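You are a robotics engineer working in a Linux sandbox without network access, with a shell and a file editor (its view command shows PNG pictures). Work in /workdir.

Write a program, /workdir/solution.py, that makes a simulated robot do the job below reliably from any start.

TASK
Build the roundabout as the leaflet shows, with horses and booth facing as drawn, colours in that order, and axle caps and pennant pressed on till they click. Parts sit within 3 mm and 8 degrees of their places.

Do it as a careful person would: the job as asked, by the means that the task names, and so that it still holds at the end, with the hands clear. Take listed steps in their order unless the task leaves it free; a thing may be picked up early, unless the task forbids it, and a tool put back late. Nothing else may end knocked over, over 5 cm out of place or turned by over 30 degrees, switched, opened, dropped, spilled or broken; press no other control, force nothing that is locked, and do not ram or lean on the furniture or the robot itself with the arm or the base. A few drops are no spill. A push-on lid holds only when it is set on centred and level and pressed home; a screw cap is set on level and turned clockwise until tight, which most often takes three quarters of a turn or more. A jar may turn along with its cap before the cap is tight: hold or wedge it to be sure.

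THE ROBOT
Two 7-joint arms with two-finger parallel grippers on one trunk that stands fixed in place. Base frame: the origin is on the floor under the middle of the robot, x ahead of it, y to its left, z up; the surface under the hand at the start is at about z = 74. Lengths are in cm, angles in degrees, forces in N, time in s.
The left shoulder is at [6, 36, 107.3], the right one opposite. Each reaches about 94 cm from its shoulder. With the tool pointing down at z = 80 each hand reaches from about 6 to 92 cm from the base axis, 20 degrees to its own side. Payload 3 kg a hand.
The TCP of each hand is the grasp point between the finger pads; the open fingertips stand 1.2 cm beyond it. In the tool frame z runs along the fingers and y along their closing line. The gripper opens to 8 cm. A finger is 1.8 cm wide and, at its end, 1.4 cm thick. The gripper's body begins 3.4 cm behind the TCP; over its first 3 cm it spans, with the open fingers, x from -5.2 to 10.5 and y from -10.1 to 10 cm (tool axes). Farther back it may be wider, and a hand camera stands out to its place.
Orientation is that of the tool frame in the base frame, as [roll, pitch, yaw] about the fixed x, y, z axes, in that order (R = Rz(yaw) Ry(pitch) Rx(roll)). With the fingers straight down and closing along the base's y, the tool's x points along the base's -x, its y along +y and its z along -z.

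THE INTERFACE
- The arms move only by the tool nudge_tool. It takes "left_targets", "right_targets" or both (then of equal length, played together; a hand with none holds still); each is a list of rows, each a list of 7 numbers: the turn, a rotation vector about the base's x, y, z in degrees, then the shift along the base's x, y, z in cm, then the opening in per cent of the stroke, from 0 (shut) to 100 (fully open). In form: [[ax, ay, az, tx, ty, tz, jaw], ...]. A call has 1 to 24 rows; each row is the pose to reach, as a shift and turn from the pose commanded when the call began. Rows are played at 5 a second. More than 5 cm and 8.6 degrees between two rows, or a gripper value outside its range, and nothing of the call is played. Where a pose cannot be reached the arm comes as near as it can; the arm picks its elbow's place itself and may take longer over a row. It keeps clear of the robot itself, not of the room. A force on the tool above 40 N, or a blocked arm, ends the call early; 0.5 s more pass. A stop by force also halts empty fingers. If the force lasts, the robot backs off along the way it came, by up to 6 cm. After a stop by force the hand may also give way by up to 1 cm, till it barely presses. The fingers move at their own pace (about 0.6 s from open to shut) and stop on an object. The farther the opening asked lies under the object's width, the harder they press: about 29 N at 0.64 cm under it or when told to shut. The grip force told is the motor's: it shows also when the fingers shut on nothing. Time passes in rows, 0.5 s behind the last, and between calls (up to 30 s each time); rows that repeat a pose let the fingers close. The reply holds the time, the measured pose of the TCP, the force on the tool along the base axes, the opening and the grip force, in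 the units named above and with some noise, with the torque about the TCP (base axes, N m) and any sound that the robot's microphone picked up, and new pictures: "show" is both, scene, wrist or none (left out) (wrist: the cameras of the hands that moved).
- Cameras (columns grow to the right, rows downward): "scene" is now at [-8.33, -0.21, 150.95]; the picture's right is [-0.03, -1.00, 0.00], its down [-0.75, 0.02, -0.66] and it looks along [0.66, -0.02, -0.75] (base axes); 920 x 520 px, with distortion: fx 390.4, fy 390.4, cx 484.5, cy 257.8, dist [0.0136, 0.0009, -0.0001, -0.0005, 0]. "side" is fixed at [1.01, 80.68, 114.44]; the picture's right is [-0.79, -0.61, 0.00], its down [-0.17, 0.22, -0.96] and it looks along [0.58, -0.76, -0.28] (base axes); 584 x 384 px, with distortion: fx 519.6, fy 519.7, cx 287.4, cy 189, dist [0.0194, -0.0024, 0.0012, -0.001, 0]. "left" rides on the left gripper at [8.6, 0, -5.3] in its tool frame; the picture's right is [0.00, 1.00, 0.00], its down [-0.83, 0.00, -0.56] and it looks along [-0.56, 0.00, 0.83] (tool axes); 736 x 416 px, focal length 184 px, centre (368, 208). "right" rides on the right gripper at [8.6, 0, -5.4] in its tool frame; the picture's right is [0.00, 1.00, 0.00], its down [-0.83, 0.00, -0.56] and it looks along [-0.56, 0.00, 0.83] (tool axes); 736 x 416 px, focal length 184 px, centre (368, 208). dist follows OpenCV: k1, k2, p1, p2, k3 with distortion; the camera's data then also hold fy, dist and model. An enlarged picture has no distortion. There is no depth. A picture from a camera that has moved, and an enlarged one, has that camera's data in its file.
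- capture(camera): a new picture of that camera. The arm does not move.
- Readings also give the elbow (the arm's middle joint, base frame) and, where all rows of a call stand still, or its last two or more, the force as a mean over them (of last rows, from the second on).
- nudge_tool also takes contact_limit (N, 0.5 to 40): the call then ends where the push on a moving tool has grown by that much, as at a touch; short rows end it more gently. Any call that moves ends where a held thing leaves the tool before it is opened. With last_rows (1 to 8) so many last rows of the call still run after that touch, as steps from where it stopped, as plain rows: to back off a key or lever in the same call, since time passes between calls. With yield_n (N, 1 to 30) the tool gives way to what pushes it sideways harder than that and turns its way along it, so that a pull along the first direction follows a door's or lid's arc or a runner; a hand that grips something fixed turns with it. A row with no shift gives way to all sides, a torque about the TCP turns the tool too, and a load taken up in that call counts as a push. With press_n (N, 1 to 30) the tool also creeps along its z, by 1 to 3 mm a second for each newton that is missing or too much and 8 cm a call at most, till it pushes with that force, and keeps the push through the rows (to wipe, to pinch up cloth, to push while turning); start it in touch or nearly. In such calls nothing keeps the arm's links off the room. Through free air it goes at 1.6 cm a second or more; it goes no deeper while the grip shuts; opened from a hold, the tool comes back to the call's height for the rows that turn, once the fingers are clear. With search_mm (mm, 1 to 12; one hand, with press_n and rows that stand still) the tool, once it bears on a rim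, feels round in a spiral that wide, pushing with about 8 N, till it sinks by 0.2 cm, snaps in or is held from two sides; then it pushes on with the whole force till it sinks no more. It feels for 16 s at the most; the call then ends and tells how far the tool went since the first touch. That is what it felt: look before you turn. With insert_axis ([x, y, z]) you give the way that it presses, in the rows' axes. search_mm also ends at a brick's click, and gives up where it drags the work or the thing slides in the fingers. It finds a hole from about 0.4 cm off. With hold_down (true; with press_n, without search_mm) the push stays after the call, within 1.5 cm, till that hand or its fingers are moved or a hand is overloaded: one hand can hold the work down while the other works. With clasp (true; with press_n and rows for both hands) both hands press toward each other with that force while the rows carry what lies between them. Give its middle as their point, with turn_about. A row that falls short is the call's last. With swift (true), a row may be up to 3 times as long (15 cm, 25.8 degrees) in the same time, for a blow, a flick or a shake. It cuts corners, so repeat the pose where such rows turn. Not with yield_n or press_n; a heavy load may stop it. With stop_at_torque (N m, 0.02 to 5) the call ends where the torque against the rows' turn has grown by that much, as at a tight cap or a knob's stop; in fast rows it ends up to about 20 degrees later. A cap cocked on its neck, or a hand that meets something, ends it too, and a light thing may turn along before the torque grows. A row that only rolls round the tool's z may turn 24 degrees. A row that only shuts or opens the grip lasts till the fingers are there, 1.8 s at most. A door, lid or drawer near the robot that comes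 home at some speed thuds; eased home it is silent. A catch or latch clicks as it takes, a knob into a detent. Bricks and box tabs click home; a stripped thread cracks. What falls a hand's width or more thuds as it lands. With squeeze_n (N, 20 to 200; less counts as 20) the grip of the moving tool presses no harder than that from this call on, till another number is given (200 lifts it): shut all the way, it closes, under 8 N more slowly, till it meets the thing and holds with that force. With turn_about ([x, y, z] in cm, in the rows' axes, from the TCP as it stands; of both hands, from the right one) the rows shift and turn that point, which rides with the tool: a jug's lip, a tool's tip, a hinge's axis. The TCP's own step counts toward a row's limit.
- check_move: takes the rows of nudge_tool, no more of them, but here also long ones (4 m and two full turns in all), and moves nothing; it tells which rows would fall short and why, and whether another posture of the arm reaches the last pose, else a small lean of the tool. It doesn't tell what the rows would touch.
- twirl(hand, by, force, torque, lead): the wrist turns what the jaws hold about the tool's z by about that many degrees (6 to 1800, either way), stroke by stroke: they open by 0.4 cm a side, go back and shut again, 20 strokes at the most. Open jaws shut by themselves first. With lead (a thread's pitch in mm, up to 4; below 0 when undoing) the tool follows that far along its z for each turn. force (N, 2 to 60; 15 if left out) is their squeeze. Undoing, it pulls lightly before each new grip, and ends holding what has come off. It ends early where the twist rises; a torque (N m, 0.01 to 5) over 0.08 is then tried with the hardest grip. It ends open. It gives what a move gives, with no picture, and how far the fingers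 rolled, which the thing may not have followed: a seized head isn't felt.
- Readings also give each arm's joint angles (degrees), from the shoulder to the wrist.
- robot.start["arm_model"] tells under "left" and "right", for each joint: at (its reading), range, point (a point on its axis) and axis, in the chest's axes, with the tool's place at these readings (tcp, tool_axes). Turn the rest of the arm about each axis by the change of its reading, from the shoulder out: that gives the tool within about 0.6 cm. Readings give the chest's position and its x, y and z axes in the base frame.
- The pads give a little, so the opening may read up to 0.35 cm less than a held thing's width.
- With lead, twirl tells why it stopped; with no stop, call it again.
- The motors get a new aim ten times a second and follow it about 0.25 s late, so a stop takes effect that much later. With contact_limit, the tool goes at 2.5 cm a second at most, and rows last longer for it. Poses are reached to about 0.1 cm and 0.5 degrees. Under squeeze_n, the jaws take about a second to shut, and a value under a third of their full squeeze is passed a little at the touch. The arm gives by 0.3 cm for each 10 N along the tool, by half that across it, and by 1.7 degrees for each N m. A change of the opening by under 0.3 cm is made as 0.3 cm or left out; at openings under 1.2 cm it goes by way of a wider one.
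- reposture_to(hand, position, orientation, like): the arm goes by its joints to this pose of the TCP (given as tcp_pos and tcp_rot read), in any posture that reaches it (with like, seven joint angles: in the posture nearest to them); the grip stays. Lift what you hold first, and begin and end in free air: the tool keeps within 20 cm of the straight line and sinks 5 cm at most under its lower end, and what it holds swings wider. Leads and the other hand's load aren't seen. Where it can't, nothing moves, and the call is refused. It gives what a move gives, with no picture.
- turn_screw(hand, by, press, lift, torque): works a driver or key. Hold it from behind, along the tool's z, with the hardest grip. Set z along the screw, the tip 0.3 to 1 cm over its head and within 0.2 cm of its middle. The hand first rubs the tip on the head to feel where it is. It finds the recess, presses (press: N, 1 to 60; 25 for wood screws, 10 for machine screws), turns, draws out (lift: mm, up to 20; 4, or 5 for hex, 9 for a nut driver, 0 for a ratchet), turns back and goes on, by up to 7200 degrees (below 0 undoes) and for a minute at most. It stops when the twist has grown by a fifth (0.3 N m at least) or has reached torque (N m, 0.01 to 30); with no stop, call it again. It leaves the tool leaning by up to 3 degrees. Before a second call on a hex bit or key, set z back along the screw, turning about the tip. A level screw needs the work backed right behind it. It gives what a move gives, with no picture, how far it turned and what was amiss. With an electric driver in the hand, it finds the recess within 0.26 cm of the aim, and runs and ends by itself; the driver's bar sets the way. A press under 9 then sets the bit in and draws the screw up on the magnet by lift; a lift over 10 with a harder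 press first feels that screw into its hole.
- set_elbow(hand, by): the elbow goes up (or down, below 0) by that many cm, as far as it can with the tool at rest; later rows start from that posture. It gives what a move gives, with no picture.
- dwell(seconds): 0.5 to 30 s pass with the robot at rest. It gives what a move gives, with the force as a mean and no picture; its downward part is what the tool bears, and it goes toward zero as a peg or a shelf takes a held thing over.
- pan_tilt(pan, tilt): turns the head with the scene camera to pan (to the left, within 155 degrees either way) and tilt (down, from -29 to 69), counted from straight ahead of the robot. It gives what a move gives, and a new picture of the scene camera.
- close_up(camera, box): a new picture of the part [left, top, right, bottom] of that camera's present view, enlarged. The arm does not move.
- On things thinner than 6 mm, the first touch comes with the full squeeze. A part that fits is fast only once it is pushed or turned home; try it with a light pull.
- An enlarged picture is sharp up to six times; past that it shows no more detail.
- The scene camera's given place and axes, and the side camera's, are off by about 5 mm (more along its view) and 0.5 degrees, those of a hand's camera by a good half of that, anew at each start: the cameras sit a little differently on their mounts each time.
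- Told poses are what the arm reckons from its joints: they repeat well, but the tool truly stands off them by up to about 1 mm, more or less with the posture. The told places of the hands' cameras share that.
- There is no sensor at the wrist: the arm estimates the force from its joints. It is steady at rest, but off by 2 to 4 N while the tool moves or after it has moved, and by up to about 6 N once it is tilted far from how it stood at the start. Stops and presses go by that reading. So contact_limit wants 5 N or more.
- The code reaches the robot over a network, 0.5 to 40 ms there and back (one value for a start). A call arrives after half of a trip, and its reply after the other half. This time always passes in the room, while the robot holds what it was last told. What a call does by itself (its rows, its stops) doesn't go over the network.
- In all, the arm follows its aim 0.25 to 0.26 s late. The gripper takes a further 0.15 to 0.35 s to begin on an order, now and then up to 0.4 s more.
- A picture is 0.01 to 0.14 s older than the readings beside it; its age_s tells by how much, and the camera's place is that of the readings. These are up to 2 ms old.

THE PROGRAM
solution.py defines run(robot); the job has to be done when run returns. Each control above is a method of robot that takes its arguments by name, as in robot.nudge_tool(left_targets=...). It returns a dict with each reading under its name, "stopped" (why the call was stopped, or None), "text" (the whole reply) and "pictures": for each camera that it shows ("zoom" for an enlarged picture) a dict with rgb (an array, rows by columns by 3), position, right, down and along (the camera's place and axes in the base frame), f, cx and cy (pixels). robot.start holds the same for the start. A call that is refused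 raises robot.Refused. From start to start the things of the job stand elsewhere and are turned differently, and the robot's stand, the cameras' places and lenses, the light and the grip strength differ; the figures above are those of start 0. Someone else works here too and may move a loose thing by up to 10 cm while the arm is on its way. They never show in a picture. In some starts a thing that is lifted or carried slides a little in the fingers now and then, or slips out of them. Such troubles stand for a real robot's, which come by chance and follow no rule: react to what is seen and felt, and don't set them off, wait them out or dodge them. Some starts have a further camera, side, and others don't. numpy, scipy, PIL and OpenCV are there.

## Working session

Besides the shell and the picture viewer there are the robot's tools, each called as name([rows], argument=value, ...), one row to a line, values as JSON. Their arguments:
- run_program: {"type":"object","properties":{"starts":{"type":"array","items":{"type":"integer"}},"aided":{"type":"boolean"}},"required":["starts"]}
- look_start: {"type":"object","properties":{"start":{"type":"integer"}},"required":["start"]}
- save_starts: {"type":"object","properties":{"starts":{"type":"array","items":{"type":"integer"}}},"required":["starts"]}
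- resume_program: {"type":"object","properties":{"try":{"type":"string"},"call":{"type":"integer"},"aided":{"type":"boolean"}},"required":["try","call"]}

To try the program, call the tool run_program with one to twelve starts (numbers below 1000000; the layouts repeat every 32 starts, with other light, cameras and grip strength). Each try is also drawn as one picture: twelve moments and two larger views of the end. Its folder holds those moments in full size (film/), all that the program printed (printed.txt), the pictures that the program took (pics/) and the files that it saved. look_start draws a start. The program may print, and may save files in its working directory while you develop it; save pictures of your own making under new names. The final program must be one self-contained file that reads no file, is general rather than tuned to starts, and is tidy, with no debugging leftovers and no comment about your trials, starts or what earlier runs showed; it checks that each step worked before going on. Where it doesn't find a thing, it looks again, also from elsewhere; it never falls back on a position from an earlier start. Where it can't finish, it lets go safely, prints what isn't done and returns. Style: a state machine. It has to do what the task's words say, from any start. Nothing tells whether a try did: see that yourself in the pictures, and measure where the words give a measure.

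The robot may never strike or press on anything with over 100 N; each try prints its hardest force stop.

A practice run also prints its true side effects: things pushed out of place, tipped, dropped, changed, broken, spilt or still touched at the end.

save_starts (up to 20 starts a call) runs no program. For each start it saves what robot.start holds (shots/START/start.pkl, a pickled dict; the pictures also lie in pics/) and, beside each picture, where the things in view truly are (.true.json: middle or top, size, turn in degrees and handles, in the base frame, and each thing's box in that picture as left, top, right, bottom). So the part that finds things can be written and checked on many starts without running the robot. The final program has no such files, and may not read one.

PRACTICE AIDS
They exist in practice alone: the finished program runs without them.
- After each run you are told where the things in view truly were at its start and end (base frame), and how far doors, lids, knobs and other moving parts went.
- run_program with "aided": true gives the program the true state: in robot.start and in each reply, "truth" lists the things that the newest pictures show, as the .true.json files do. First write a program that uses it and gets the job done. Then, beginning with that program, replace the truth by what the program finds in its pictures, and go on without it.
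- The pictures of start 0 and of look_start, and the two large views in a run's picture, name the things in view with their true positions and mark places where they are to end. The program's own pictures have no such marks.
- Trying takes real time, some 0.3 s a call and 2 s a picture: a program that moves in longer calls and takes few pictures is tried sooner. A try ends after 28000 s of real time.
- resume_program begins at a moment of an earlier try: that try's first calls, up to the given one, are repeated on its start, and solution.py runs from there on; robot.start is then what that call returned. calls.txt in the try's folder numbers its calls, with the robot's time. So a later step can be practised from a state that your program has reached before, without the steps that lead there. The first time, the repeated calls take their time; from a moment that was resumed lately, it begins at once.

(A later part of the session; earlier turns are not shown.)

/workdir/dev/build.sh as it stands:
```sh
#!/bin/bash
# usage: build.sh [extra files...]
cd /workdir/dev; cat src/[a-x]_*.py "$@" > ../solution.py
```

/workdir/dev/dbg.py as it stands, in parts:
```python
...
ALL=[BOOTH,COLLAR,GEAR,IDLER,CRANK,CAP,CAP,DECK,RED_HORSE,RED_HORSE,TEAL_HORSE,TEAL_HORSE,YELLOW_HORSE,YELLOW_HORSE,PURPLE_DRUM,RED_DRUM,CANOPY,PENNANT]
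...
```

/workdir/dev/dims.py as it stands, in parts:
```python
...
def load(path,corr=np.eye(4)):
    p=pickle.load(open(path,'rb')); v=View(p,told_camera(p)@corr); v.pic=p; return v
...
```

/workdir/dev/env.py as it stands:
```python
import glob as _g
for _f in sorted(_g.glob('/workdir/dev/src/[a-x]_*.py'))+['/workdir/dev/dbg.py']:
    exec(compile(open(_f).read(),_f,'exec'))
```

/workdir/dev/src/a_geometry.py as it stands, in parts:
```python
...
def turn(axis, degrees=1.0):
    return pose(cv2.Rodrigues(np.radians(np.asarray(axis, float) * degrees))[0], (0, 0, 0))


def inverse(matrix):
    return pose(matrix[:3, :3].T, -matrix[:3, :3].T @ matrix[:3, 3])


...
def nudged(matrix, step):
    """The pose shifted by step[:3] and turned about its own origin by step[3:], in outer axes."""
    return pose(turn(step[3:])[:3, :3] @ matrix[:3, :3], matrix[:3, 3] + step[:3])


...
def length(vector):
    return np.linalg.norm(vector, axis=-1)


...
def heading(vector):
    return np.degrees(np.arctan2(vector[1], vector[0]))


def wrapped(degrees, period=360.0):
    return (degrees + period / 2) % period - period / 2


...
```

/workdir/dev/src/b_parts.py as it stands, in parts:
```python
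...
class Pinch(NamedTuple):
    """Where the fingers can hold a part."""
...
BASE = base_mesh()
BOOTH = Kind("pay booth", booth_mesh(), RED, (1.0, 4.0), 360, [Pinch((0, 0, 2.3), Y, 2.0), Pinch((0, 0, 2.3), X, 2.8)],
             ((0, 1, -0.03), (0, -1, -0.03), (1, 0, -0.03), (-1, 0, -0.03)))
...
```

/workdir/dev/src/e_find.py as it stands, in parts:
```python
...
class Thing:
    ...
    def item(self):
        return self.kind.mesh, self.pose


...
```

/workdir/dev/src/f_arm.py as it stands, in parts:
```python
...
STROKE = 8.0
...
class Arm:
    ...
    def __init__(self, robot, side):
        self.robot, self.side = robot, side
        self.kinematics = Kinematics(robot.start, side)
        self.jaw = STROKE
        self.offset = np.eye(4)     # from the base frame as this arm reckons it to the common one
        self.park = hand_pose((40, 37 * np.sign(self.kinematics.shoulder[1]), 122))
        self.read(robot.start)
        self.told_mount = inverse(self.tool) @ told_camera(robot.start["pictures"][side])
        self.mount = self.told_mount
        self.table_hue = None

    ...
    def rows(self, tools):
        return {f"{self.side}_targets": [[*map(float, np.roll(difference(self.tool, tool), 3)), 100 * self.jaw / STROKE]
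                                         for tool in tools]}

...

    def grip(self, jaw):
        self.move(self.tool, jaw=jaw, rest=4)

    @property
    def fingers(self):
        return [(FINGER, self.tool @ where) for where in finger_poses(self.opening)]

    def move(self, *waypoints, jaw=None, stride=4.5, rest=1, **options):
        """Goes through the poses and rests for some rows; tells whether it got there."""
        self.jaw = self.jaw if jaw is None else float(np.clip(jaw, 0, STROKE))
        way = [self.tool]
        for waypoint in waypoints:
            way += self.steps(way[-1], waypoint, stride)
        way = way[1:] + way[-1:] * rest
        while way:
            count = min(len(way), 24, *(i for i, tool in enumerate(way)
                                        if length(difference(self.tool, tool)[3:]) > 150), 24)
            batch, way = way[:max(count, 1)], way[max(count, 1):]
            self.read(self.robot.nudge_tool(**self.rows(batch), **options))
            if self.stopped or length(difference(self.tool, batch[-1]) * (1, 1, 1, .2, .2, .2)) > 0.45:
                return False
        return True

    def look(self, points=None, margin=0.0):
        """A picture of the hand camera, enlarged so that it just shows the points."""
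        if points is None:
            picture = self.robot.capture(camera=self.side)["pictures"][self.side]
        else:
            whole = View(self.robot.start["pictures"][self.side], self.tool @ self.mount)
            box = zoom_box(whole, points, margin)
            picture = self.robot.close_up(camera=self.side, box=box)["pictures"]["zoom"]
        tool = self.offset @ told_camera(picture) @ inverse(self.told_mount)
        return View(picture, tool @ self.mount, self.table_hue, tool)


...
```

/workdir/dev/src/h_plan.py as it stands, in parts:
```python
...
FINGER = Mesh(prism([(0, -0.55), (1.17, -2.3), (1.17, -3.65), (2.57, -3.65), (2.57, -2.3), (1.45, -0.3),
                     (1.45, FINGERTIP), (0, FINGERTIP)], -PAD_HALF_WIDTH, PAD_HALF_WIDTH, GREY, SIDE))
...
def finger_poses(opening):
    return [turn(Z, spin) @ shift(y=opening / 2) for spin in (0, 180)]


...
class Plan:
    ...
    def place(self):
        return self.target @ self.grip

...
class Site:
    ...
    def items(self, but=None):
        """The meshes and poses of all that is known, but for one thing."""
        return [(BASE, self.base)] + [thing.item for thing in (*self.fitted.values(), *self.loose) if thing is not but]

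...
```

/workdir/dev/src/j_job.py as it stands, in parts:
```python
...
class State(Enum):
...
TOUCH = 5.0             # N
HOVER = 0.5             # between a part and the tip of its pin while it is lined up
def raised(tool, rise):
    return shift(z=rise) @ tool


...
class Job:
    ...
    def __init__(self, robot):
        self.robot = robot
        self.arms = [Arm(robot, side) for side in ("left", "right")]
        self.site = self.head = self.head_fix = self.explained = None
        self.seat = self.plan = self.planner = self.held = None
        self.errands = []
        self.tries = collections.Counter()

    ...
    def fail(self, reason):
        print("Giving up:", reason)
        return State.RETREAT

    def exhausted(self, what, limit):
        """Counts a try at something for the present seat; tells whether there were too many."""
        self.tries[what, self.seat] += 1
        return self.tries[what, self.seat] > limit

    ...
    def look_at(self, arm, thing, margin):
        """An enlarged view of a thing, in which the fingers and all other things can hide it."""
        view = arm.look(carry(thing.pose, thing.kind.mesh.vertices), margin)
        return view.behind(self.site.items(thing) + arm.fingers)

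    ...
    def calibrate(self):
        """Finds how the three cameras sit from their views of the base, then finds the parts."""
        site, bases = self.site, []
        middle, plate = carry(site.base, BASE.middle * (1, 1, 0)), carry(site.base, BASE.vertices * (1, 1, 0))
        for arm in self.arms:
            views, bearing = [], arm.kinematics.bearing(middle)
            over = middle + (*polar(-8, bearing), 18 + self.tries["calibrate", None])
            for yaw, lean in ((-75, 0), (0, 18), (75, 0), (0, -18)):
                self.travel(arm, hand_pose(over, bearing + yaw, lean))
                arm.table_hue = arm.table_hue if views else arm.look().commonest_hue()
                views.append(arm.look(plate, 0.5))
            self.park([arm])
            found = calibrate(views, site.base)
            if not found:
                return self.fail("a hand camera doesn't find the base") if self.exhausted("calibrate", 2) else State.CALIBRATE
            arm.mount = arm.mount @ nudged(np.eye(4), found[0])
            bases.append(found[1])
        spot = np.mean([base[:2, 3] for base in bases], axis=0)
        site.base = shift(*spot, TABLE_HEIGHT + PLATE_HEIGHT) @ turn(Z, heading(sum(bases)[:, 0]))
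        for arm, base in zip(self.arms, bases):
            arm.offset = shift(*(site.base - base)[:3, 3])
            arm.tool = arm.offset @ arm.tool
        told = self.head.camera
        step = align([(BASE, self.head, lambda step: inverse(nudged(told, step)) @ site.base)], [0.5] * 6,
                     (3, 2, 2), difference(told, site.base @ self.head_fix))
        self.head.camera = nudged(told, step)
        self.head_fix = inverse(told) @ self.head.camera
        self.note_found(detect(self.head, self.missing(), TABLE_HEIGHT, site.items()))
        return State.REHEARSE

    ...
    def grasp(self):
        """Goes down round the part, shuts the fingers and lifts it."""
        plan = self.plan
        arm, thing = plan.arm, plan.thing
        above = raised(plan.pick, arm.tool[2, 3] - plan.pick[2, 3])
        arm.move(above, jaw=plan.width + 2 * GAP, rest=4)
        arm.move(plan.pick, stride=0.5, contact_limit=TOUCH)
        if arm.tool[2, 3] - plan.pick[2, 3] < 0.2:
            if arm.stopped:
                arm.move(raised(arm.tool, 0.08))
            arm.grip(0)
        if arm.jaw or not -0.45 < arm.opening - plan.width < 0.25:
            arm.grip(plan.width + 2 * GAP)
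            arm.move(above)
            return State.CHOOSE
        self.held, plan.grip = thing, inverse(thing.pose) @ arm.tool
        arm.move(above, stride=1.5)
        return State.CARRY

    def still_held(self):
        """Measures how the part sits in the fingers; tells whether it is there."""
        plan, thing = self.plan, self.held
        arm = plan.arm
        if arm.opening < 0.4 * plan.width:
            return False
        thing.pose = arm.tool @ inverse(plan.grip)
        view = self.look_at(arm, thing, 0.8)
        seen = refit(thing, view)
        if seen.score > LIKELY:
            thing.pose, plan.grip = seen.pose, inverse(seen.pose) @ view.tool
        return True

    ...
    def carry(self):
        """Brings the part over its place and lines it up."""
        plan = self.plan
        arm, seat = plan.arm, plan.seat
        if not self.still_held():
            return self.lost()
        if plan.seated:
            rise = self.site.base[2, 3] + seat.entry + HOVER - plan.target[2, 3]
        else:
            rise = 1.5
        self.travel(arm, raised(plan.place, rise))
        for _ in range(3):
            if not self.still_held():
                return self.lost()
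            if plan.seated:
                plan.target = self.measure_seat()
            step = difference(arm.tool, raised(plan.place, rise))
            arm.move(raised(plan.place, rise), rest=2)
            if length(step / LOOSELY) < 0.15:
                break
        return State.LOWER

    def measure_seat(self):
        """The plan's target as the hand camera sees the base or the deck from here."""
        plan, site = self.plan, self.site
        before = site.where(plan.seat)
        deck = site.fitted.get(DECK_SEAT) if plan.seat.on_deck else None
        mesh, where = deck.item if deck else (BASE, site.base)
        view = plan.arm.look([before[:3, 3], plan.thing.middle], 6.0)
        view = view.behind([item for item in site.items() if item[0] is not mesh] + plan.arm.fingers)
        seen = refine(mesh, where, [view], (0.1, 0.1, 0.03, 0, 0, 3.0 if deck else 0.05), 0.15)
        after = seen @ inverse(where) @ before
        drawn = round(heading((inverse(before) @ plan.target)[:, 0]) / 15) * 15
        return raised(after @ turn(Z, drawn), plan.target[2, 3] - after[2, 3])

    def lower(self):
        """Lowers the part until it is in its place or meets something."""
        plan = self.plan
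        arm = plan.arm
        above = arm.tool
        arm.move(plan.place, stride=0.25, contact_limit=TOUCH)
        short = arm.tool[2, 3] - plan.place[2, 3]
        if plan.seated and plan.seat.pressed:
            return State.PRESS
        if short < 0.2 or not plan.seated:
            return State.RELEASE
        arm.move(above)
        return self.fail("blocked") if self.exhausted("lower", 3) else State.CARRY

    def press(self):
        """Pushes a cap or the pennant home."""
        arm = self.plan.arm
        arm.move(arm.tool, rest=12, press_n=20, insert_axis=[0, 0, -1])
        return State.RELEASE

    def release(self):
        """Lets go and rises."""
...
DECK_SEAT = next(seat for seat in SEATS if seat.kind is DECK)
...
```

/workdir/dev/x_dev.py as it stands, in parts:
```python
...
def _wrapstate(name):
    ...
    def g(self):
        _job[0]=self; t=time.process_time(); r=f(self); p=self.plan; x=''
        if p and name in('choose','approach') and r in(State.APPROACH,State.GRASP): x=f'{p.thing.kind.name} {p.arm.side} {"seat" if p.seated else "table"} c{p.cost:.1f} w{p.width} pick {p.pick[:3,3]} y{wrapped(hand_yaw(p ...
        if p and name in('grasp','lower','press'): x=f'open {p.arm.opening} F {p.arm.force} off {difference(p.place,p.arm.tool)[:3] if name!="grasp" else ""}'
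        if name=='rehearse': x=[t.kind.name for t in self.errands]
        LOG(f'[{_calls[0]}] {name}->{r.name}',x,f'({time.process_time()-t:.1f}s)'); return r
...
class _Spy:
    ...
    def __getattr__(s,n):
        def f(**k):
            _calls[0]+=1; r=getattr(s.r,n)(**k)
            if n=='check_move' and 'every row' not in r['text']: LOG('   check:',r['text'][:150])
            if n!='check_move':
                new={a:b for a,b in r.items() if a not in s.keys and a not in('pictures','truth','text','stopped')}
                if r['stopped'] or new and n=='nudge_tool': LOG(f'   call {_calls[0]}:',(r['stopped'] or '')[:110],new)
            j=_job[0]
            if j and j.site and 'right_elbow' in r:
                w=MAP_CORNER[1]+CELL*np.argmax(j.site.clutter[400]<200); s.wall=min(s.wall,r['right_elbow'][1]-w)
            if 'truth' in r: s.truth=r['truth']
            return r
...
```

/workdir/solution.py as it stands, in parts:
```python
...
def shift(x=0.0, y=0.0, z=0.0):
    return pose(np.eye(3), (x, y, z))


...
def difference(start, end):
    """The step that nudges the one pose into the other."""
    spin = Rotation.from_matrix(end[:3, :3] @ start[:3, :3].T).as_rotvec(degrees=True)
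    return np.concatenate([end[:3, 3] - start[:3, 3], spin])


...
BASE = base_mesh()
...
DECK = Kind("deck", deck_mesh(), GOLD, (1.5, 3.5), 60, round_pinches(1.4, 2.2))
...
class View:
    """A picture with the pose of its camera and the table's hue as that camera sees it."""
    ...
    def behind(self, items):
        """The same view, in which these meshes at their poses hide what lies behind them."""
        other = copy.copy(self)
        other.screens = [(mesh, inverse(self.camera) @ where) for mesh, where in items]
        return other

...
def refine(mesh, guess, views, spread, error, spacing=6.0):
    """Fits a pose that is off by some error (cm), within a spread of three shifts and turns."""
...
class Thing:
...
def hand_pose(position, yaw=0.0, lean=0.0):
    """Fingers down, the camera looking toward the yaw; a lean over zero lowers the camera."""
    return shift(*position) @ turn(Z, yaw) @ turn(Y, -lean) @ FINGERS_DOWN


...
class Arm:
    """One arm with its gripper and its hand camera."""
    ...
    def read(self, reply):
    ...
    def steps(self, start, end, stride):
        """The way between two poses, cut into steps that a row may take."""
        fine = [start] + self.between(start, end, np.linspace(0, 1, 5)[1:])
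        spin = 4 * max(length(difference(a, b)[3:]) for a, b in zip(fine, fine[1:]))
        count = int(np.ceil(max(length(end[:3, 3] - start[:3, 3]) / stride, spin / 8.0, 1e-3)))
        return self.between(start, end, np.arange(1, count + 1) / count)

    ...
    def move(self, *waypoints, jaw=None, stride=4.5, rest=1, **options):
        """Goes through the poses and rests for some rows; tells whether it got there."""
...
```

```bash
cd /workdir/runs/013_start3; cut -c1-220 log.txt; cat > /workdir/dev/sh.py <<'EOF'
import sys,glob,cv2,numpy as np
run=glob.glob(f'/workdir/runs/{sys.argv[1]}')[0]; cols=int(sys.argv[2]); W=1500//cols
ims=[cv2.imread(glob.glob(f'{run}/v{int(n):03d}_*')[0]) for n in sys.argv[3:]]
ims=[cv2.resize(i,(W,W*416//736),interpolation=cv2.INTER_AREA) for i in ims]
while len(ims)%cols: ims.append(ims[0]*0)
cv2.imwrite('/workdir/dev/s1.png',np.vstack([np.hstack(ims[i:i+cols]) for i in range(0,len(ims),cols)]))
EOF
python /workdir/dev/sh.py 013_start3 3 2 3 4 5 8 9 10 11 12
```

```text
   call 1:  {"left joints allow a turn about the tool's z of": [280.0, -190.0]}
   call 2:  {"right joints allow a turn about the tool's z of": [190.0, -280.0]}
[9] survey->CALIBRATE  (3.0s)
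   call 10:  {"left joints allow a turn about the tool's z of": [140.0, -200.0]}
   call 11:  {"left joints allow a turn about the tool's z of": [140.0, -200.0]}
   call 14:  {"left joints allow a turn about the tool's z of": [250.0, -160.0]}
   call 15:  {"left joints allow a turn about the tool's z of": [250.0, -160.0]}
   call 17:  {"left joints allow a turn about the tool's z of": [290.0, -80.0]}
   call 18:  {"left joints allow a turn about the tool's z of": [290.0, -80.0]}
   call 20:  {"left joints allow a turn about the tool's z of": [210.0, -130.0]}
   call 21:  {"left joints allow a turn about the tool's z of": [210.0, -130.0]}
   call 23:  {"left joints allow a turn about the tool's z of": [280.0, -190.0]}
   call 24:  {"left joints allow a turn about the tool's z of": [280.0, -190.0]}
   call 25:  {"right joints allow a turn about the tool's z of": [40.0, -320.0]}
   call 26:  {"right joints allow a turn about the tool's z of": [40.0, -320.0]}
   call 29:  {"right joints allow a turn about the tool's z of": [160.0, -250.0]}
   call 30:  {"right joints allow a turn about the tool's z of": [160.0, -250.0]}
   call 32:  {"right joints allow a turn about the tool's z of": [190.0, -170.0]}
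   call 33:  {"right joints allow a turn about the tool's z of": [190.0, -170.0]}
   call 35:  {"right joints allow a turn about the tool's z of": [120.0, -240.0]}
   call 37:  {"right joints allow a turn about the tool's z of": [190.0, -280.0]}
   call 38:  {"right joints allow a turn about the tool's z of": [190.0, -280.0]}
   #1 detect 18/18 []
[38] calibrate->REHEARSE  (12.1s)
[38] rehearse->CHOOSE [] (11.1s)
[39] choose->APPROACH pay booth right seat c0.0 w2.0 pick [ 64.54 -11.5   76.76] y16 l-10 place [69.07 -0.44 78.76] y90 l-10 (0.2s)
   call 40:  {"right joints allow a turn about the tool's z of": [140.0, -250.0]}
   call 41:  {"right joints allow a turn about the tool's z of": [140.0, -250.0]}
   #2 relocate pay booth 0.92 moved [-0.04 -0.05 -0.    0.    0.    0.47] at [ 64.54 -11.54  74.  ] yaw -164.0 tilt 0.0
[43] approach->GRASP pay booth right seat c-2.0 w2.0 pick [ 64.5  -11.55  76.76] y16 l-10 place [69.07 -0.44 78.76] y90 l-10 (0.5s)
   call 44:  {'left_mean force': [-0.16, 1.28, 0.55], 'right_mean force': [-0.15, 0.53, 1.51], "right joints allow a turn about the tool's z of": [140.0, -250.0]}
   call 45:  {"right joints allow a turn about the tool's z of": [140.0, -250.0]}
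   call 46:  {'left_mean force': [-0.27, 1.54, 0.8], 'right_mean force': [0.49, 0.38, 2.43], "right joints allow a turn about the tool's z of": [140.0, -250.0]}
   call 47:  {"right joints allow a turn about the tool's z of": [140.0, -250.0]}
[47] grasp->CARRY open 2.11 F [-0.4  0.4 -0.2] off  (0.0s)
   #3 refit pay booth 0.90 moved [ 0.   -0.07  0.01 -0.29 -0.49  0.32] at [ 64.64 -11.63  77.41] yaw -163.7 tilt 0.9
   call 49:  {"right joints allow a turn about the tool's z of": [190.0, -170.0]}
   call 50:  {"right joints allow a turn about the tool's z of": [190.0, -170.0]}
   #4 refit pay booth 0.88 moved [ 0.02 -0.   -0.01 -0.13 -0.07 -0.27] at [69.04 -0.36 77.43] yaw -90.2 tilt 0.3
   #5 seat [ 0.05 -0.03 -0.03  0.    0.    0.  ] 0.88
   call 53:  {'left_mean force': [0.01, 1.29, 0.56], 'right_mean force': [0.95, 2.18, -0.01], "right joints allow a turn about the tool's z of": [190.0, -170.0]}
[53] carry->LOWER  (0.4s)
   call 54:  {"right joints allow a turn about the tool's z of": [190.0, -170.0]}
[54] lower->RELEASE open 2.11 F [ 1.1 -0.1  1.1] off [-0.04  0.08  0.04] (0.0s)
   call 55:  {'left_mean force': [-0.24, 1.25, 0.4], 'right_mean force': [0.66, 0.43, 1.16], "right joints allow a turn about the tool's z of": [190.0, -170.0]}
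   call 56:  {"right joints allow a turn about the tool's z of": [190.0, -170.0]}
   call 57:  {'left_mean force': [-0.26, 1.25, 0.41], 'right_mean force': [1.36, 0.58, 0.65], "right joints allow a turn about the tool's z of": [190.0, -170.0]}
[57] release->CHECK  (0.1s)
   #6 relocate pay booth 0.90 moved [ 0.01 -0.01 -0.    0.    0.    0.14] at [69.1  -0.37 76.  ] yaw -90.1 tilt 0.3
[58] check->CHOOSE  (0.1s)
[59] choose->APPROACH thrust collar right seat c6.4 w1.8 pick [ 44.74 -11.05  75.62] y45 l-46 place [64.44  7.97 79.02] y165 l-46 (0.4s)
   call 60:  {"right joints allow a turn about the tool's z of": [170.0, -240.0]}
   call 61:  {"right joints allow a turn about the tool's z of": [170.0, -240.0]}
   #7 relocate thrust collar 0.87 moved [-0.04 -0.04  0.    0.    0.   -0.05] at [ 44.53 -11.26  74.  ] yaw -0.1 tilt 0.0
[63] approach->GRASP thrust collar right seat c4.4 w1.8 pick [ 44.7  -11.09  75.62] y45 l-46 place [64.44  7.97 79.02] y165 l-46 (0.6s)
   call 64:  {'left_mean force': [-0.34, 0.71, 0.22], 'right_mean force': [0.82, 1.09, 1.21], "right joints allow a turn about the tool's z of": [170.0, -240.0]}
   call 65:  {"right joints allow a turn about the tool's z of": [170.0, -240.0]}
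   call 66:  {'left_mean force': [0.04, 0.97, 0.27], 'right_mean force': [-0.17, 0.29, 0.79], "right joints allow a turn about the tool's z of": [170.0, -240.0]}
   call 67:  {"right joints allow a turn about the tool's z of": [170.0, -240.0]}
[67] grasp->CARRY open 1.67 F [-0.7  1.3  0. ] off  (0.0s)
   #8 refit thrust collar 0.87 moved [ 0.03 -0.09  0.06  0.44 -0.04  0.  ] at [ 44.47 -11.33  76.01] yaw 0.0 tilt 0.2
   call 69:  {"right joints allow a turn about the tool's z of": [180.0, -140.0]}
   call 70:  {"right joints allow a turn about the tool's z of": [180.0, -140.0]}
   #9 refit thrust collar 0.84 moved [-0.02 -0.02  0.01  0.21  0.   -0.  ] at [64.76  7.85 89.53] yaw 120.1 tilt 0.6
   #10 seat [-0.02 -0.01 -0.    0.    0.    0.  ] 0.88
   call 73:  {'left_mean force': [-0.88, 0.74, 0.86], 'right_mean force': [0.59, 0.64, -1.15], "right joints allow a turn about the tool's z of": [180.0, -140.0]}
   #11 refit thrust collar 0.82 moved [-0.04 -0.01  0.   -0.03  0.1  -0.  ] at [64.6   7.91 89.46] yaw 119.8 tilt 0.3
   #12 seat [-0.02  0.   -0.01  0.    0.    0.  ] 0.89
   call 76:  {'left_mean force': [-0.9, 0.73, 0.86], 'right_mean force': [0.7, 0.57, -1.32], "right joints allow a turn about the tool's z of": [180.0, -140.0]}
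[76] carry->LOWER  (0.7s)
   call 77:  {"right joints allow a turn about the tool's z of": [180.0, -140.0]}
   call 78: stopped in row 5 (right hand): the force on the tool changed by as much as was asked; the commanded pose now l {"right joints allow a turn about the tool's z of": [180.0, -140.0], 'stopped in row 5 (right han
   call 79:  {"right joints allow a turn about the tool's z of": [180.0, -140.0]}
[79] lower->CARRY open 1.67 F [0.  2.2 0. ] off [-0.16 -0.09 11.95] (0.0s)
   #13 refit thrust collar 0.82 moved [ 0.02 -0.01 -0.03  0.16  0.32 -0.  ] at [64.5   7.79 89.33] yaw 119.5 tilt 0.8
   call 81:  {"right joints allow a turn about the tool's z of": [180.0, -140.0]}
   call 82:  {"right joints allow a turn about the tool's z of": [180.0, -140.0]}
   call 83:  {"right joints allow a turn about the tool's z of": [180.0, -140.0]}
   #14 refit thrust collar 0.85 moved [ 0.01 -0.02 -0.04 -0.    0.1  -0.  ] at [64.67  7.87 89.45] yaw 120.1 tilt 0.3
   #15 seat [-0.07 -0.03 -0.01  0.    0.    0.  ] 0.86
   call 86:  {'left_mean force': [-0.61, 0.06, 0.33], 'right_mean force': [0.82, 1.74, -0.86], "right joints allow a turn about the tool's z of": [180.0, -140.0]}
[86] carry->LOWER  (0.4s)
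   call 87:  {"right joints allow a turn about the tool's z of": [180.0, -140.0]}
   call 88: stopped in row 10 (right hand): the force on the tool changed by as much as was asked; the commanded pose now  {"right joints allow a turn about the tool's z of": [180.0, -140.0], 'stopped in row 10 (right ha
   call 89:  {"right joints allow a turn about the tool's z of": [180.0, -140.0]}
[89] lower->CARRY open 1.67 F [ 0.6  0.3 -1.8] off [ 0.   -0.03 12.17] (0.0s)
   #16 refit thrust collar 0.85 moved [-0.04 -0.02 -0.04 -0.17  0.27  0.  ] at [64.58  7.82 89.54] yaw 120.2 tilt 0.3
   call 91:  {"right joints allow a turn about the tool's z of": [180.0, -140.0]}
   call 92:  {"right joints allow a turn about the tool's z of": [180.0, -140.0]}
   call 93:  {"right joints allow a turn about the tool's z of": [180.0, -140.0]}
   #17 refit thrust collar 0.86 moved [-0.04 -0.02 -0.02 -0.1   0.17  0.  ] at [64.61  7.86 89.49] yaw 120.2 tilt 0.2
   #18 seat [-0.12 -0.04 -0.    0.    0.    0.  ] 0.84
   call 96:  {'left_mean force': [-0.13, 0.21, -0.05], 'right_mean force': [1.37, 0.45, -1.12], "right joints allow a turn about the tool's z of": [180.0, -140.0]}
[96] carry->LOWER  (0.4s)
   call 97:  {"right joints allow a turn about the tool's z of": [180.0, -140.0]}
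   call 98: stopped in row 13 (right hand): the force on the tool changed by as much as was asked; the commanded pose now  {"right joints allow a turn about the tool's z of": [180.0, -140.0], 'stopped in row 13 (right ha
   call 99:  {"right joints allow a turn about the tool's z of": [180.0, -140.0]}
[99] lower->CARRY open 1.65 F [ 0.4  1.2 -1.4] off [-0.15  0.04 12.09] (0.0s)
   #19 refit thrust collar 0.83 moved [ 0.01 -0.05 -0.01  0.28  0.51  0.  ] at [64.42  7.86 89.48] yaw 119.7 tilt 0.9
   call 101:  {"right joints allow a turn about the tool's z of": [180.0, -140.0]}
   call 102:  {"right joints allow a turn about the tool's z of": [180.0, -140.0]}
   call 103:  {"right joints allow a turn about the tool's z of": [180.0, -140.0]}
   #20 refit thrust collar 0.86 moved [-0.03 -0.04 -0.01 -0.34 -0.04 -0.  ] at [64.52  7.85 89.52] yaw 119.8 tilt 0.6
   #21 seat [-0.12 -0.07  0.    0.    0.    0.  ] 0.83
   call 106:  {'left_mean force': [-0.12, 0.64, 0.28], 'right_mean force': [1.15, -0.19, -0.75], "right joints allow a turn about the tool's z of": [180.0, -140.0]}
[106] carry->LOWER  (0.4s)
   call 107: stopped in row 12 (right hand): the force on the tool changed by as much as was asked; the commanded pose now  {"right joints allow a turn about the tool's z of": [180.0, -140.0], 'stopped in row 12 (right h
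   call 108:  {"right joints allow a turn about the tool's z of": [180.0, -140.0]}
[108] lower->RETREAT open 1.65 F [ 2.1  1.  -1.3] off [ 0.   -0.16 11.97] (0.0s)
   call 109:  {"right joints allow a turn about the tool's z of": [180.0, -140.0]}
   call 110:  {"right joints allow a turn about the tool's z of": [200.0, -260.0]}
   call 111:  {"right joints allow a turn about the tool's z of": [190.0, -280.0]}
   call 112:  {"right joints allow a turn about the tool's z of": [190.0, -280.0]}
[112] retreat->DONE  (0.1s)
elbow-wall 15.29 cpu 31.097668542
```

View /workdir/dev/s1.png

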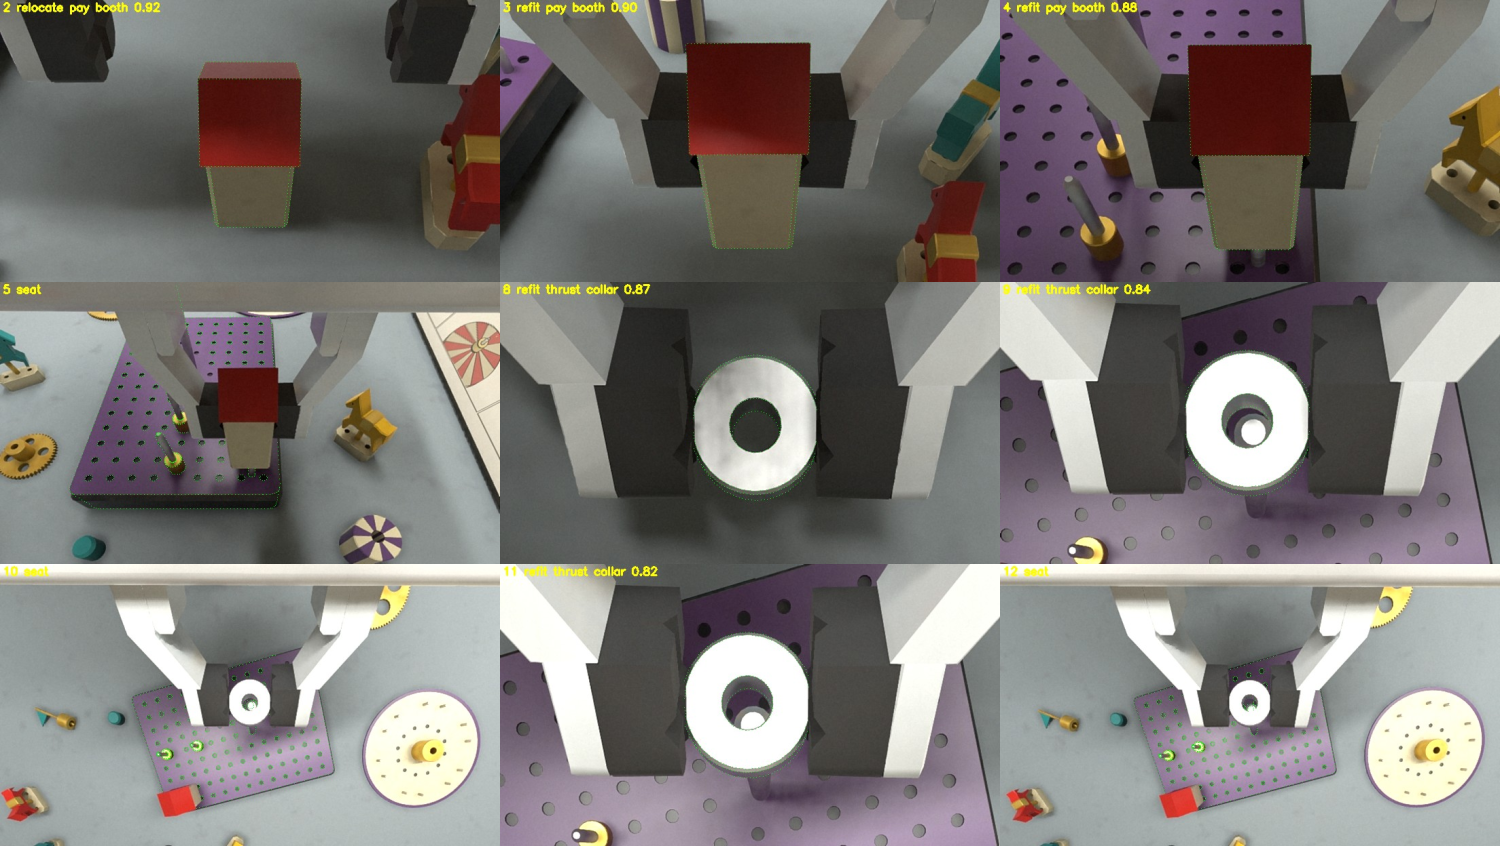

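```bash
cd /workdir/dev; cat >> dbg.py <<'EOF'
def loadk(run,n):
    p=pickle.load(open(glob.glob(f'/workdir/runs/{run}')[0]+f'/k{n:03d}.pkl','rb')); v=View(p,p['camera'],p['hue'],p['tool'])
    g=lambda n:(lambda o:o.mesh if isinstance(o,Kind) else o)(globals()[n])
    v=v.behind([(g(n),w) for n,w in p['screens']]); v.pic=p; v.items=[(n,w) for n,w in p['screens']]
    if 'kind' in p: v.thing=Thing(next(k for k in ALL if k.name==p['kind']),p['guess'])
    return v
EOF
cat > t21.py <<'EOF'
from env import *
for n in (10,12,15,18,21):
    v=loadk('013_start3',n); D=dict(v.items)['DECK']; w=v.behind([])
    print(n,difference(v.pic['guess'],refine(BASE,v.pic['guess'],[v],(.2,.2,.03,0,0,1),.2)),difference(D,refine(DECK.mesh,D,[w],(.3,.3,0,0,0,3),.3))[:2])
EOF
python t21.py
cat > x_follow.py <<'EOF'

def run(robot):
    np.set_printoptions(precision=2,suppress=True,linewidth=200)
    R=Arm(robot,'right'); L=Arm(robot,'left'); L.move(L.park)
    C=[R.tool.copy()]
    def go(T,stride=4.5,rest=1,**o):
        way=R.steps(C[0],T,stride); way+=way[-1:]*rest
        while way:
            b,way=way[:12],way[12:]
            R.read(robot.nudge_tool(right_targets=[[*map(float,np.roll(difference(C[0],t),3)),50] for t in b],**o)); C[0]=b[-1]
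        return difference(C[0],R.tool)
    for yaw,lean in((165,-46),(60,0)):
        H=hand_pose((50,-22,95),yaw,lean); print('arrive',go(shift(z=2)@H)); print('down',go(H,1),R.force); print('wait',go(H,rest=5),R.force)
        for dx in(.03,.06,.1,.2,.1,0,-.1,0): print('dx',dx,go(shift(dx)@H,rest=2)[:3],end='; ')
        print()
        for k in range(1,9): print(go(shift(z=-1.5*k)@H,.25,rest=0,contact_limit=8)[:3],end='')
        print(R.force)
        print('up',go(H))
        for k in range(1,5): print(go(shift(z=-3*k)@H,1,rest=1)[:3],end='')
        print(R.force)
EOF
cat src/[a-h]_*.py x_follow.py > ../solution.py
```

```text
10 [-0.024 -0.012 -0.004  0.     0.     0.03 ] [0.022 0.024]
12 [-0.022  0.001 -0.004  0.     0.     0.05 ] [0.024 0.073]
15 [-0.1   -0.045 -0.004  0.     0.     0.439] [0.038 0.027]
18 [-0.163 -0.061 -0.004  0.     0.     0.544] [0.023 0.05 ]
21 [-0.18  -0.09  -0.005  0.     0.     0.679] [0.022 0.017]
```

run_program(starts=[3], aided=true)

```text
start 3: the program ran to its end; ended at 77 s after 51 calls; force stops 0; side effects: none; picture: runs/014_start3/film.png
truly, at the start (base frame, cm): thrust collar middle [44.5, -11.1, 74.4], turned -14.0 degrees; large gear middle [54.6, 22.3, 75.2], turned 141.0 degrees; idler gear middle [53.0, 1.7, 74.5], turned -167.0 degrees; red crank wheel middle [44.9, -1.1, 75.5], turned 178.0 degrees; pay booth middle [64.6, -11.4, 76.1], turned -164.0 degrees; roundabout deck middle [71.0, 24.9, 75.0], turned 9.0 degrees; red horse middle [65.6, -16.9, 75.9], turned 12.0 degrees; teal horse middle [71.8, -17.2, 75.9], turned -23.0 degrees; yellow horse middle [76.3, 2.6, 75.9], turned 130.0 degrees; red horse middle [50.6, -18.5, 75.9], turned -89.0 degrees; teal horse middle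 [49.6, 9.6, 75.9], turned 29.0 degrees; yellow horse middle [61.0, -28.5, 75.9], turned 15.0 degrees; purple striped drum middle [75.5, -4.9, 75.1], turned 148.0 degrees; red striped drum middle [68.8, -28.9, 75.1], turned 51.0 degrees; striped canopy middle [79.4, -37.0, 75.3], turned -82.0 degrees; axle cap middle [56.1, -30.6, 74.5], turned 76.0 degrees
truly, at the end (base frame, cm): thrust collar middle [44.5, -11.1, 74.4], turned -14.0 degrees; large gear middle [54.6, 22.3, 75.2], turned 141.0 degrees; idler gear middle [53.0, 1.7, 74.5], turned -167.0 degrees; red crank wheel middle [44.9, -1.1, 75.5], turned 178.0 degrees; pay booth middle [64.6, -11.4, 76.1], turned -164.0 degrees; roundabout deck middle [71.0, 24.9, 75.0], turned 9.0 degrees; red horse middle [65.6, -16.9, 75.9], turned 12.0 degrees; teal horse middle [71.8, -17.2, 75.9], turned -23.0 degrees; yellow horse middle [76.3, 2.6, 75.9], turned 130.0 degrees; red horse middle [50.6, -18.5, 75.9], turned -89.0 degrees; teal horse middle [49.6, 9.6, 75.9], turned 29.0 degrees; yellow horse middle [61.0, -28.5, 75.9], turned 15.0 degrees; purple striped drum middle [75.5, -4.9, 75.1], turned 148.0 degrees; red striped drum middle [68.8, -28.9, 75.1], turned 51.0 degrees; striped canopy middle [79.4, -37.0, 75.3], turned -82.0 degrees; axle cap middle [56.1, -30.6, 74.5], turned 76.0 degrees
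arrive [-0.08  0.    0.03  0.25  0.14  0.02]
down [ 0.01 -0.03  0.    0.25  0.14 -0.08] [ 0.7  1.3 -0.8]
wait [ 0.   -0.04  0.    0.25  0.14 -0.08] [ 0.7  1.3 -0.9]
dx 0.03 [-0.03 -0.04  0.01]; dx 0.06 [-0.06 -0.04  0.01]; dx 0.1 [-0.02 -0.03  0.02]; dx 0.2 [-0.02 -0.02  0.  ]; dx 0.1 [-0.03 -0.03  0.01]; dx 0 [-0.01 -0.05  0.01]; dx -0.1 [-0.02 -0.04  0.02]; dx 0 [-0.02 -0.04 -0.01]; 
[ 0.   -0.03  0.04][-0.01 -0.01 -0.01][ 0.   -0.03  0.07][ 0.01 -0.04  0.  ][ 0.02 -0.04  0.02][-0.02  0.03  0.02][-0.02 -0.06 -0.03][-0.04 -0.05  0.03][0.4 1.3 0.4]
up [-0.01 -0.05  0.03  0.25  0.14 -0.18]
[ 0.   -0.03 -0.01][-0.02 -0.02  0.04][-0.08  0.    0.01][-0.03 -0.03  0.02][ 0.1  0.3 -0.6]
arrive [ 0.   -0.04 -0.03  0.05  0.09 -0.1 ]
down [-0.02 -0.03 -0.01  0.05  0.09 -0.1 ] [0.3 0.8 1.1]
wait [-0.02 -0.02  0.    0.05  0.09  0.  ] [0.4 1.  1. ]
dx 0.03 [-0.05 -0.02  0.  ]; dx 0.06 [-0.08 -0.02  0.  ]; dx 0.1 [-0.04 -0.02  0.  ]; dx 0.2 [-0.03 -0.02 -0.03]; dx 0.1 [-0.01 -0.03 -0.01]; dx 0 [-0.01 -0.02  0.  ]; dx -0.1 [-0.04 -0.03  0.  ]; dx 0 [-0.02 -0.03 -0.01]; 
[ 0.   -0.01  0.02][-0.01 -0.01  0.01][-0.04 -0.02  0.  ][-0.04 -0.03  0.02][-0.02 -0.01 -0.02][-0.01 -0.03  0.  ][-0.02 -0.04  0.01][ 0.01 -0.07  0.  ][-0.3  0.4  1.3]
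up [-0.08 -0.04 -0.03  0.05  0.09  0.  ]
[-0.02  0.    0.01][-0.04  0.01 -0.04][-0.03 -0.03  0.01][-0.01 -0.02  0.02][-0.3 -0.3  1. ]
```

```bash
cd /workdir/dev; python - <<'EOF'
p='src/f_arm.py'; s=open(p).read()
s=s.replace('''        self.read(robot.start)
''','''        self.read(robot.start)
        self.aim = self.tool        # the pose that the motors were last given
''')
s=s.replace("difference(self.tool, tool), 3)), 100","difference(self.aim, tool), 3)), 100")
a=s.index("    def grip("); b=s.index("    def look(")
s=s[:a]+'''    def grip(self, jaw):
        self.move(self.aim, jaw=jaw, rest=4)

    @property
    def fingers(self):
        return [(FINGER, self.tool @ where) for where in finger_poses(self.opening)]

    def move(self, *waypoints, jaw=None, stride=4.5, rest=1, **options):
        """Goes through the poses and rests for some rows; tells whether it got there."""
        self.jaw = self.jaw if jaw is None else float(np.clip(jaw, 0, STROKE))
        way = [self.aim]
        for waypoint in waypoints:
            way += self.steps(way[-1], waypoint, stride)
        way = way[1:] + way[-1:] * rest
        while way:
            turns = [length(difference(self.aim, tool)[3:]) for tool in way[:24]]
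            count = next((index for index, angle in enumerate(turns) if angle > 150), 24)
            batch, way = way[:count], way[count:]
            self.read(self.robot.nudge_tool(**self.rows(batch), **options))
            miss = difference(batch[-1], self.tool)
            if self.stopped or "press_n" in options or length(miss * (1, 1, 1, 0.2, 0.2, 0.2)) > 0.45:
                self.aim = self.tool
                return False
            self.aim = batch[-1] if way else nudged(batch[-1], 0.25 * miss)
        return True

'''+s[b:]
open(p,'w').write(s)

p='src/b_parts.py'; s=open(p).read()
s=s.replace("[Pinch((0, 0, 2.3), Y, 2.0), Pinch((0, 0, 2.3), X, 2.8)]","[Pinch((0, 0, 1.85), Y, 2.0), Pinch((0, 0, 1.85), X, 2.8)]")
open(p,'w').write(s)

p='src/h_plan.py'; s=open(p).read()
s+='''
    def move_base(self, base):
        for thing in self.fitted.values():
            thing.pose = base @ inverse(self.base) @ thing.pose
        self.base = base

    def turn_deck(self, degrees):
        for seat, thing in self.fitted.items():
            if seat.on_deck or seat.kind is DECK:
                thing.pose = self.base @ turn(Z, degrees) @ inverse(self.base) @ thing.pose
        self.deck_spin += degrees
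'''
open(p,'w').write(s)

p='src/j_job.py'; s=open(p).read()
s=s.replace("            arm.tool = arm.offset @ arm.tool\n","            arm.tool, arm.aim = arm.offset @ arm.tool, arm.offset @ arm.aim\n")
a=s.index("    def measure_seat("); b=s.index("    def press(")
s=s[:a]+'''    def measure_seat(self):
        """Finds the base or the deck with the hand camera, and moves the plan's target along."""
        plan, site = self.plan, self.site
        before = site.where(plan.seat)
        deck = site.fitted[DECK_SEAT] if plan.seat.on_deck else None
        mesh, where = deck.item if deck else (BASE, site.base)
        view = plan.arm.look([before[:3, 3], plan.thing.middle], 5.0)
        view = view.behind([item for item in site.items() if item[0] is not mesh] + plan.arm.fingers)
        step = difference(where, refine(mesh, where, [view], (0.1, 0.1, 0.01, 0, 0, 3.0 if deck else 0.5), 0.2))
        site.move_base(nudged(site.base, step * (1, 1, 0, 0, 0, not deck)))
        site.turn_deck(step[5] if deck else 0.0)
        plan.target = site.where(plan.seat) @ inverse(before) @ plan.target

    def lower(self):
        """Lowers the part until it is in its place or meets something."""
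        plan = self.plan
        arm, seat = plan.arm, plan.seat
        above = arm.aim
        if not plan.seated:
            arm.move(plan.place, stride=0.25, contact_limit=TOUCH)
            return State.RELEASE
        threaded = min(above[2, 3] - plan.place[2, 3], HOVER + 0.8)
        arm.move(raised(plan.place, above[2, 3] - plan.place[2, 3] - threaded), stride=0.15, contact_limit=TOUCH)
        if seat.pressed:
            return State.PRESS
        if above[2, 3] - arm.tool[2, 3] < threaded - 0.25:
            arm.move(above)
            return self.fail("blocked") if self.exhausted("lower", 3) else State.CARRY
        for _ in range(4):
            if arm.aim[2, 3] - plan.place[2, 3] > 0.1:
                arm.move(raised(arm.aim, plan.place[2, 3] - arm.aim[2, 3]), stride=0.45, contact_limit=TOUCH + 1)
        return State.RELEASE

'''+s[b:]
s=s.replace("                plan.target = self.measure_seat()","                self.measure_seat()")
s=s.replace('''        thing.pose = arm.tool @ inverse(plan.grip)
        view = self.look_at(arm, thing, 0.8)''','''        thing.pose = arm.tool @ inverse(self.taken)
        view = self.look_at(arm, thing, 0.8)''')
s=s.replace("        self.held, plan.grip = thing, inverse(thing.pose) @ arm.tool\n","        self.held, self.taken = thing, inverse(thing.pose) @ arm.tool\n")
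s=s.replace("self.planner = self.held","self.taken = self.held")
s=s.replace("arm.move(arm.tool, rest=12","arm.move(arm.aim, rest=12")
s=s.replace('''        if plan.seated:
            site.fitted[plan.seat] = thing''','''        if plan.seated:
            site.fitted[plan.seat] = thing
            if plan.seat is DECK_SEAT:
                site.deck_spin = wrapped(heading((inverse(site.base) @ thing.pose)[:, 0]), 60)''')
open(p,'w').write(s)

p='x_dev.py'; s=open(p).read()
s=s.replace("if a not in s.keys and a not in('pictures','truth','text','stopped')}","if a not in s.keys and a not in('pictures','truth','text','stopped') and not any(w in a for w in('joints allow','mean force','stopped in'))}")
s=s.replace("(r['stopped'] or '')[:110],new)","(r['stopped'] or '')[:70],new,[(r[a+'_tcp_pos'],r[a+'_force']) for a in('left','right') if a+'_targets' in k])")
s=s.replace("if p and name in('grasp','lower','press')","if name in('carry','release','check') and r in(State.LOWER,State.CHECK,State.CHOOSE): return r\n        if p and name in('grasp','lower','press')")
open(p,'w').write(s)
EOF
./build.sh x_dev.py
```

```text
(no output)
```

run_program(starts=[3], aided=true)

```text
start 3: the program ran to its end; ended at 276 s after 206 calls; force stops 0; side effects: rb idler is still touched; picture: runs/015_start3/film.png
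truly, at the start (base frame, cm): thrust collar middle [44.5, -11.1, 74.4], turned -14.0 degrees; large gear middle [54.6, 22.3, 75.2], turned 141.0 degrees; idler gear middle [53.0, 1.7, 74.5], turned -167.0 degrees; red crank wheel middle [44.9, -1.1, 75.5], turned 178.0 degrees; pay booth middle [64.6, -11.4, 76.1], turned -164.0 degrees; roundabout deck middle [71.0, 24.9, 75.0], turned 9.0 degrees; red horse middle [65.6, -16.9, 75.9], turned 12.0 degrees; teal horse middle [71.8, -17.2, 75.9], turned -23.0 degrees; yellow horse middle [76.3, 2.6, 75.9], turned 130.0 degrees; red horse middle [50.6, -18.5, 75.9], turned -89.0 degrees; teal horse middle [49.6, 9.6, 75.9], turned 29.0 degrees; yellow horse middle [61.0, -28.5, 75.9], turned 15.0 degrees; purple striped drum middle [75.5, -4.9, 75.1], turned 148.0 degrees; red striped drum middle [68.8, -28.9, 75.1], turned 51.0 degrees; striped canopy middle [79.4, -37.0, 75.3], turned -82.0 degrees; axle cap middle [56.1, -30.6, 74.5], turned 76.0 degrees
truly, at the end (base frame, cm): thrust collar middle [64.7, 8.0, 76.4], turned 121.0 degrees; large gear middle [64.7, 8.0, 78.0], turned 90.0 degrees; idler gear middle [39.8, 36.9, 120.9], turned -104.0 degrees; red crank wheel middle [44.9, -1.1, 75.5], turned 178.0 degrees; pay booth middle [69.1, -0.3, 78.1], turned -90.0 degrees; roundabout deck middle [71.0, 24.9, 75.0], turned 9.0 degrees; red horse middle [65.6, -16.9, 75.9], turned 12.0 degrees; teal horse middle [71.8, -17.2, 75.9], turned -23.0 degrees; yellow horse middle [76.3, 2.6, 75.9], turned 130.0 degrees; red horse middle [50.6, -18.5, 75.9], turned -89.0 degrees; teal horse middle [49.6, 9.6, 75.9], turned 29.0 degrees; yellow horse middle [61.0, -28.5, 75.9], turned 15.0 degrees; purple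 striped drum middle [75.5, -4.9, 75.1], turned 148.0 degrees; red striped drum middle [68.8, -28.9, 75.1], turned 51.0 degrees; striped canopy middle [79.4, -37.0, 75.3], turned -82.0 degrees; axle cap middle [56.1, -30.6, 74.5], turned 76.0 degrees
Giving up: blocked
Not fitted: idler gear, crank wheel, axle cap, axle cap, deck, red horse, red horse, yellow horse, yellow horse, teal horse, teal horse, purple drum, red drum, canopy, pennant
```

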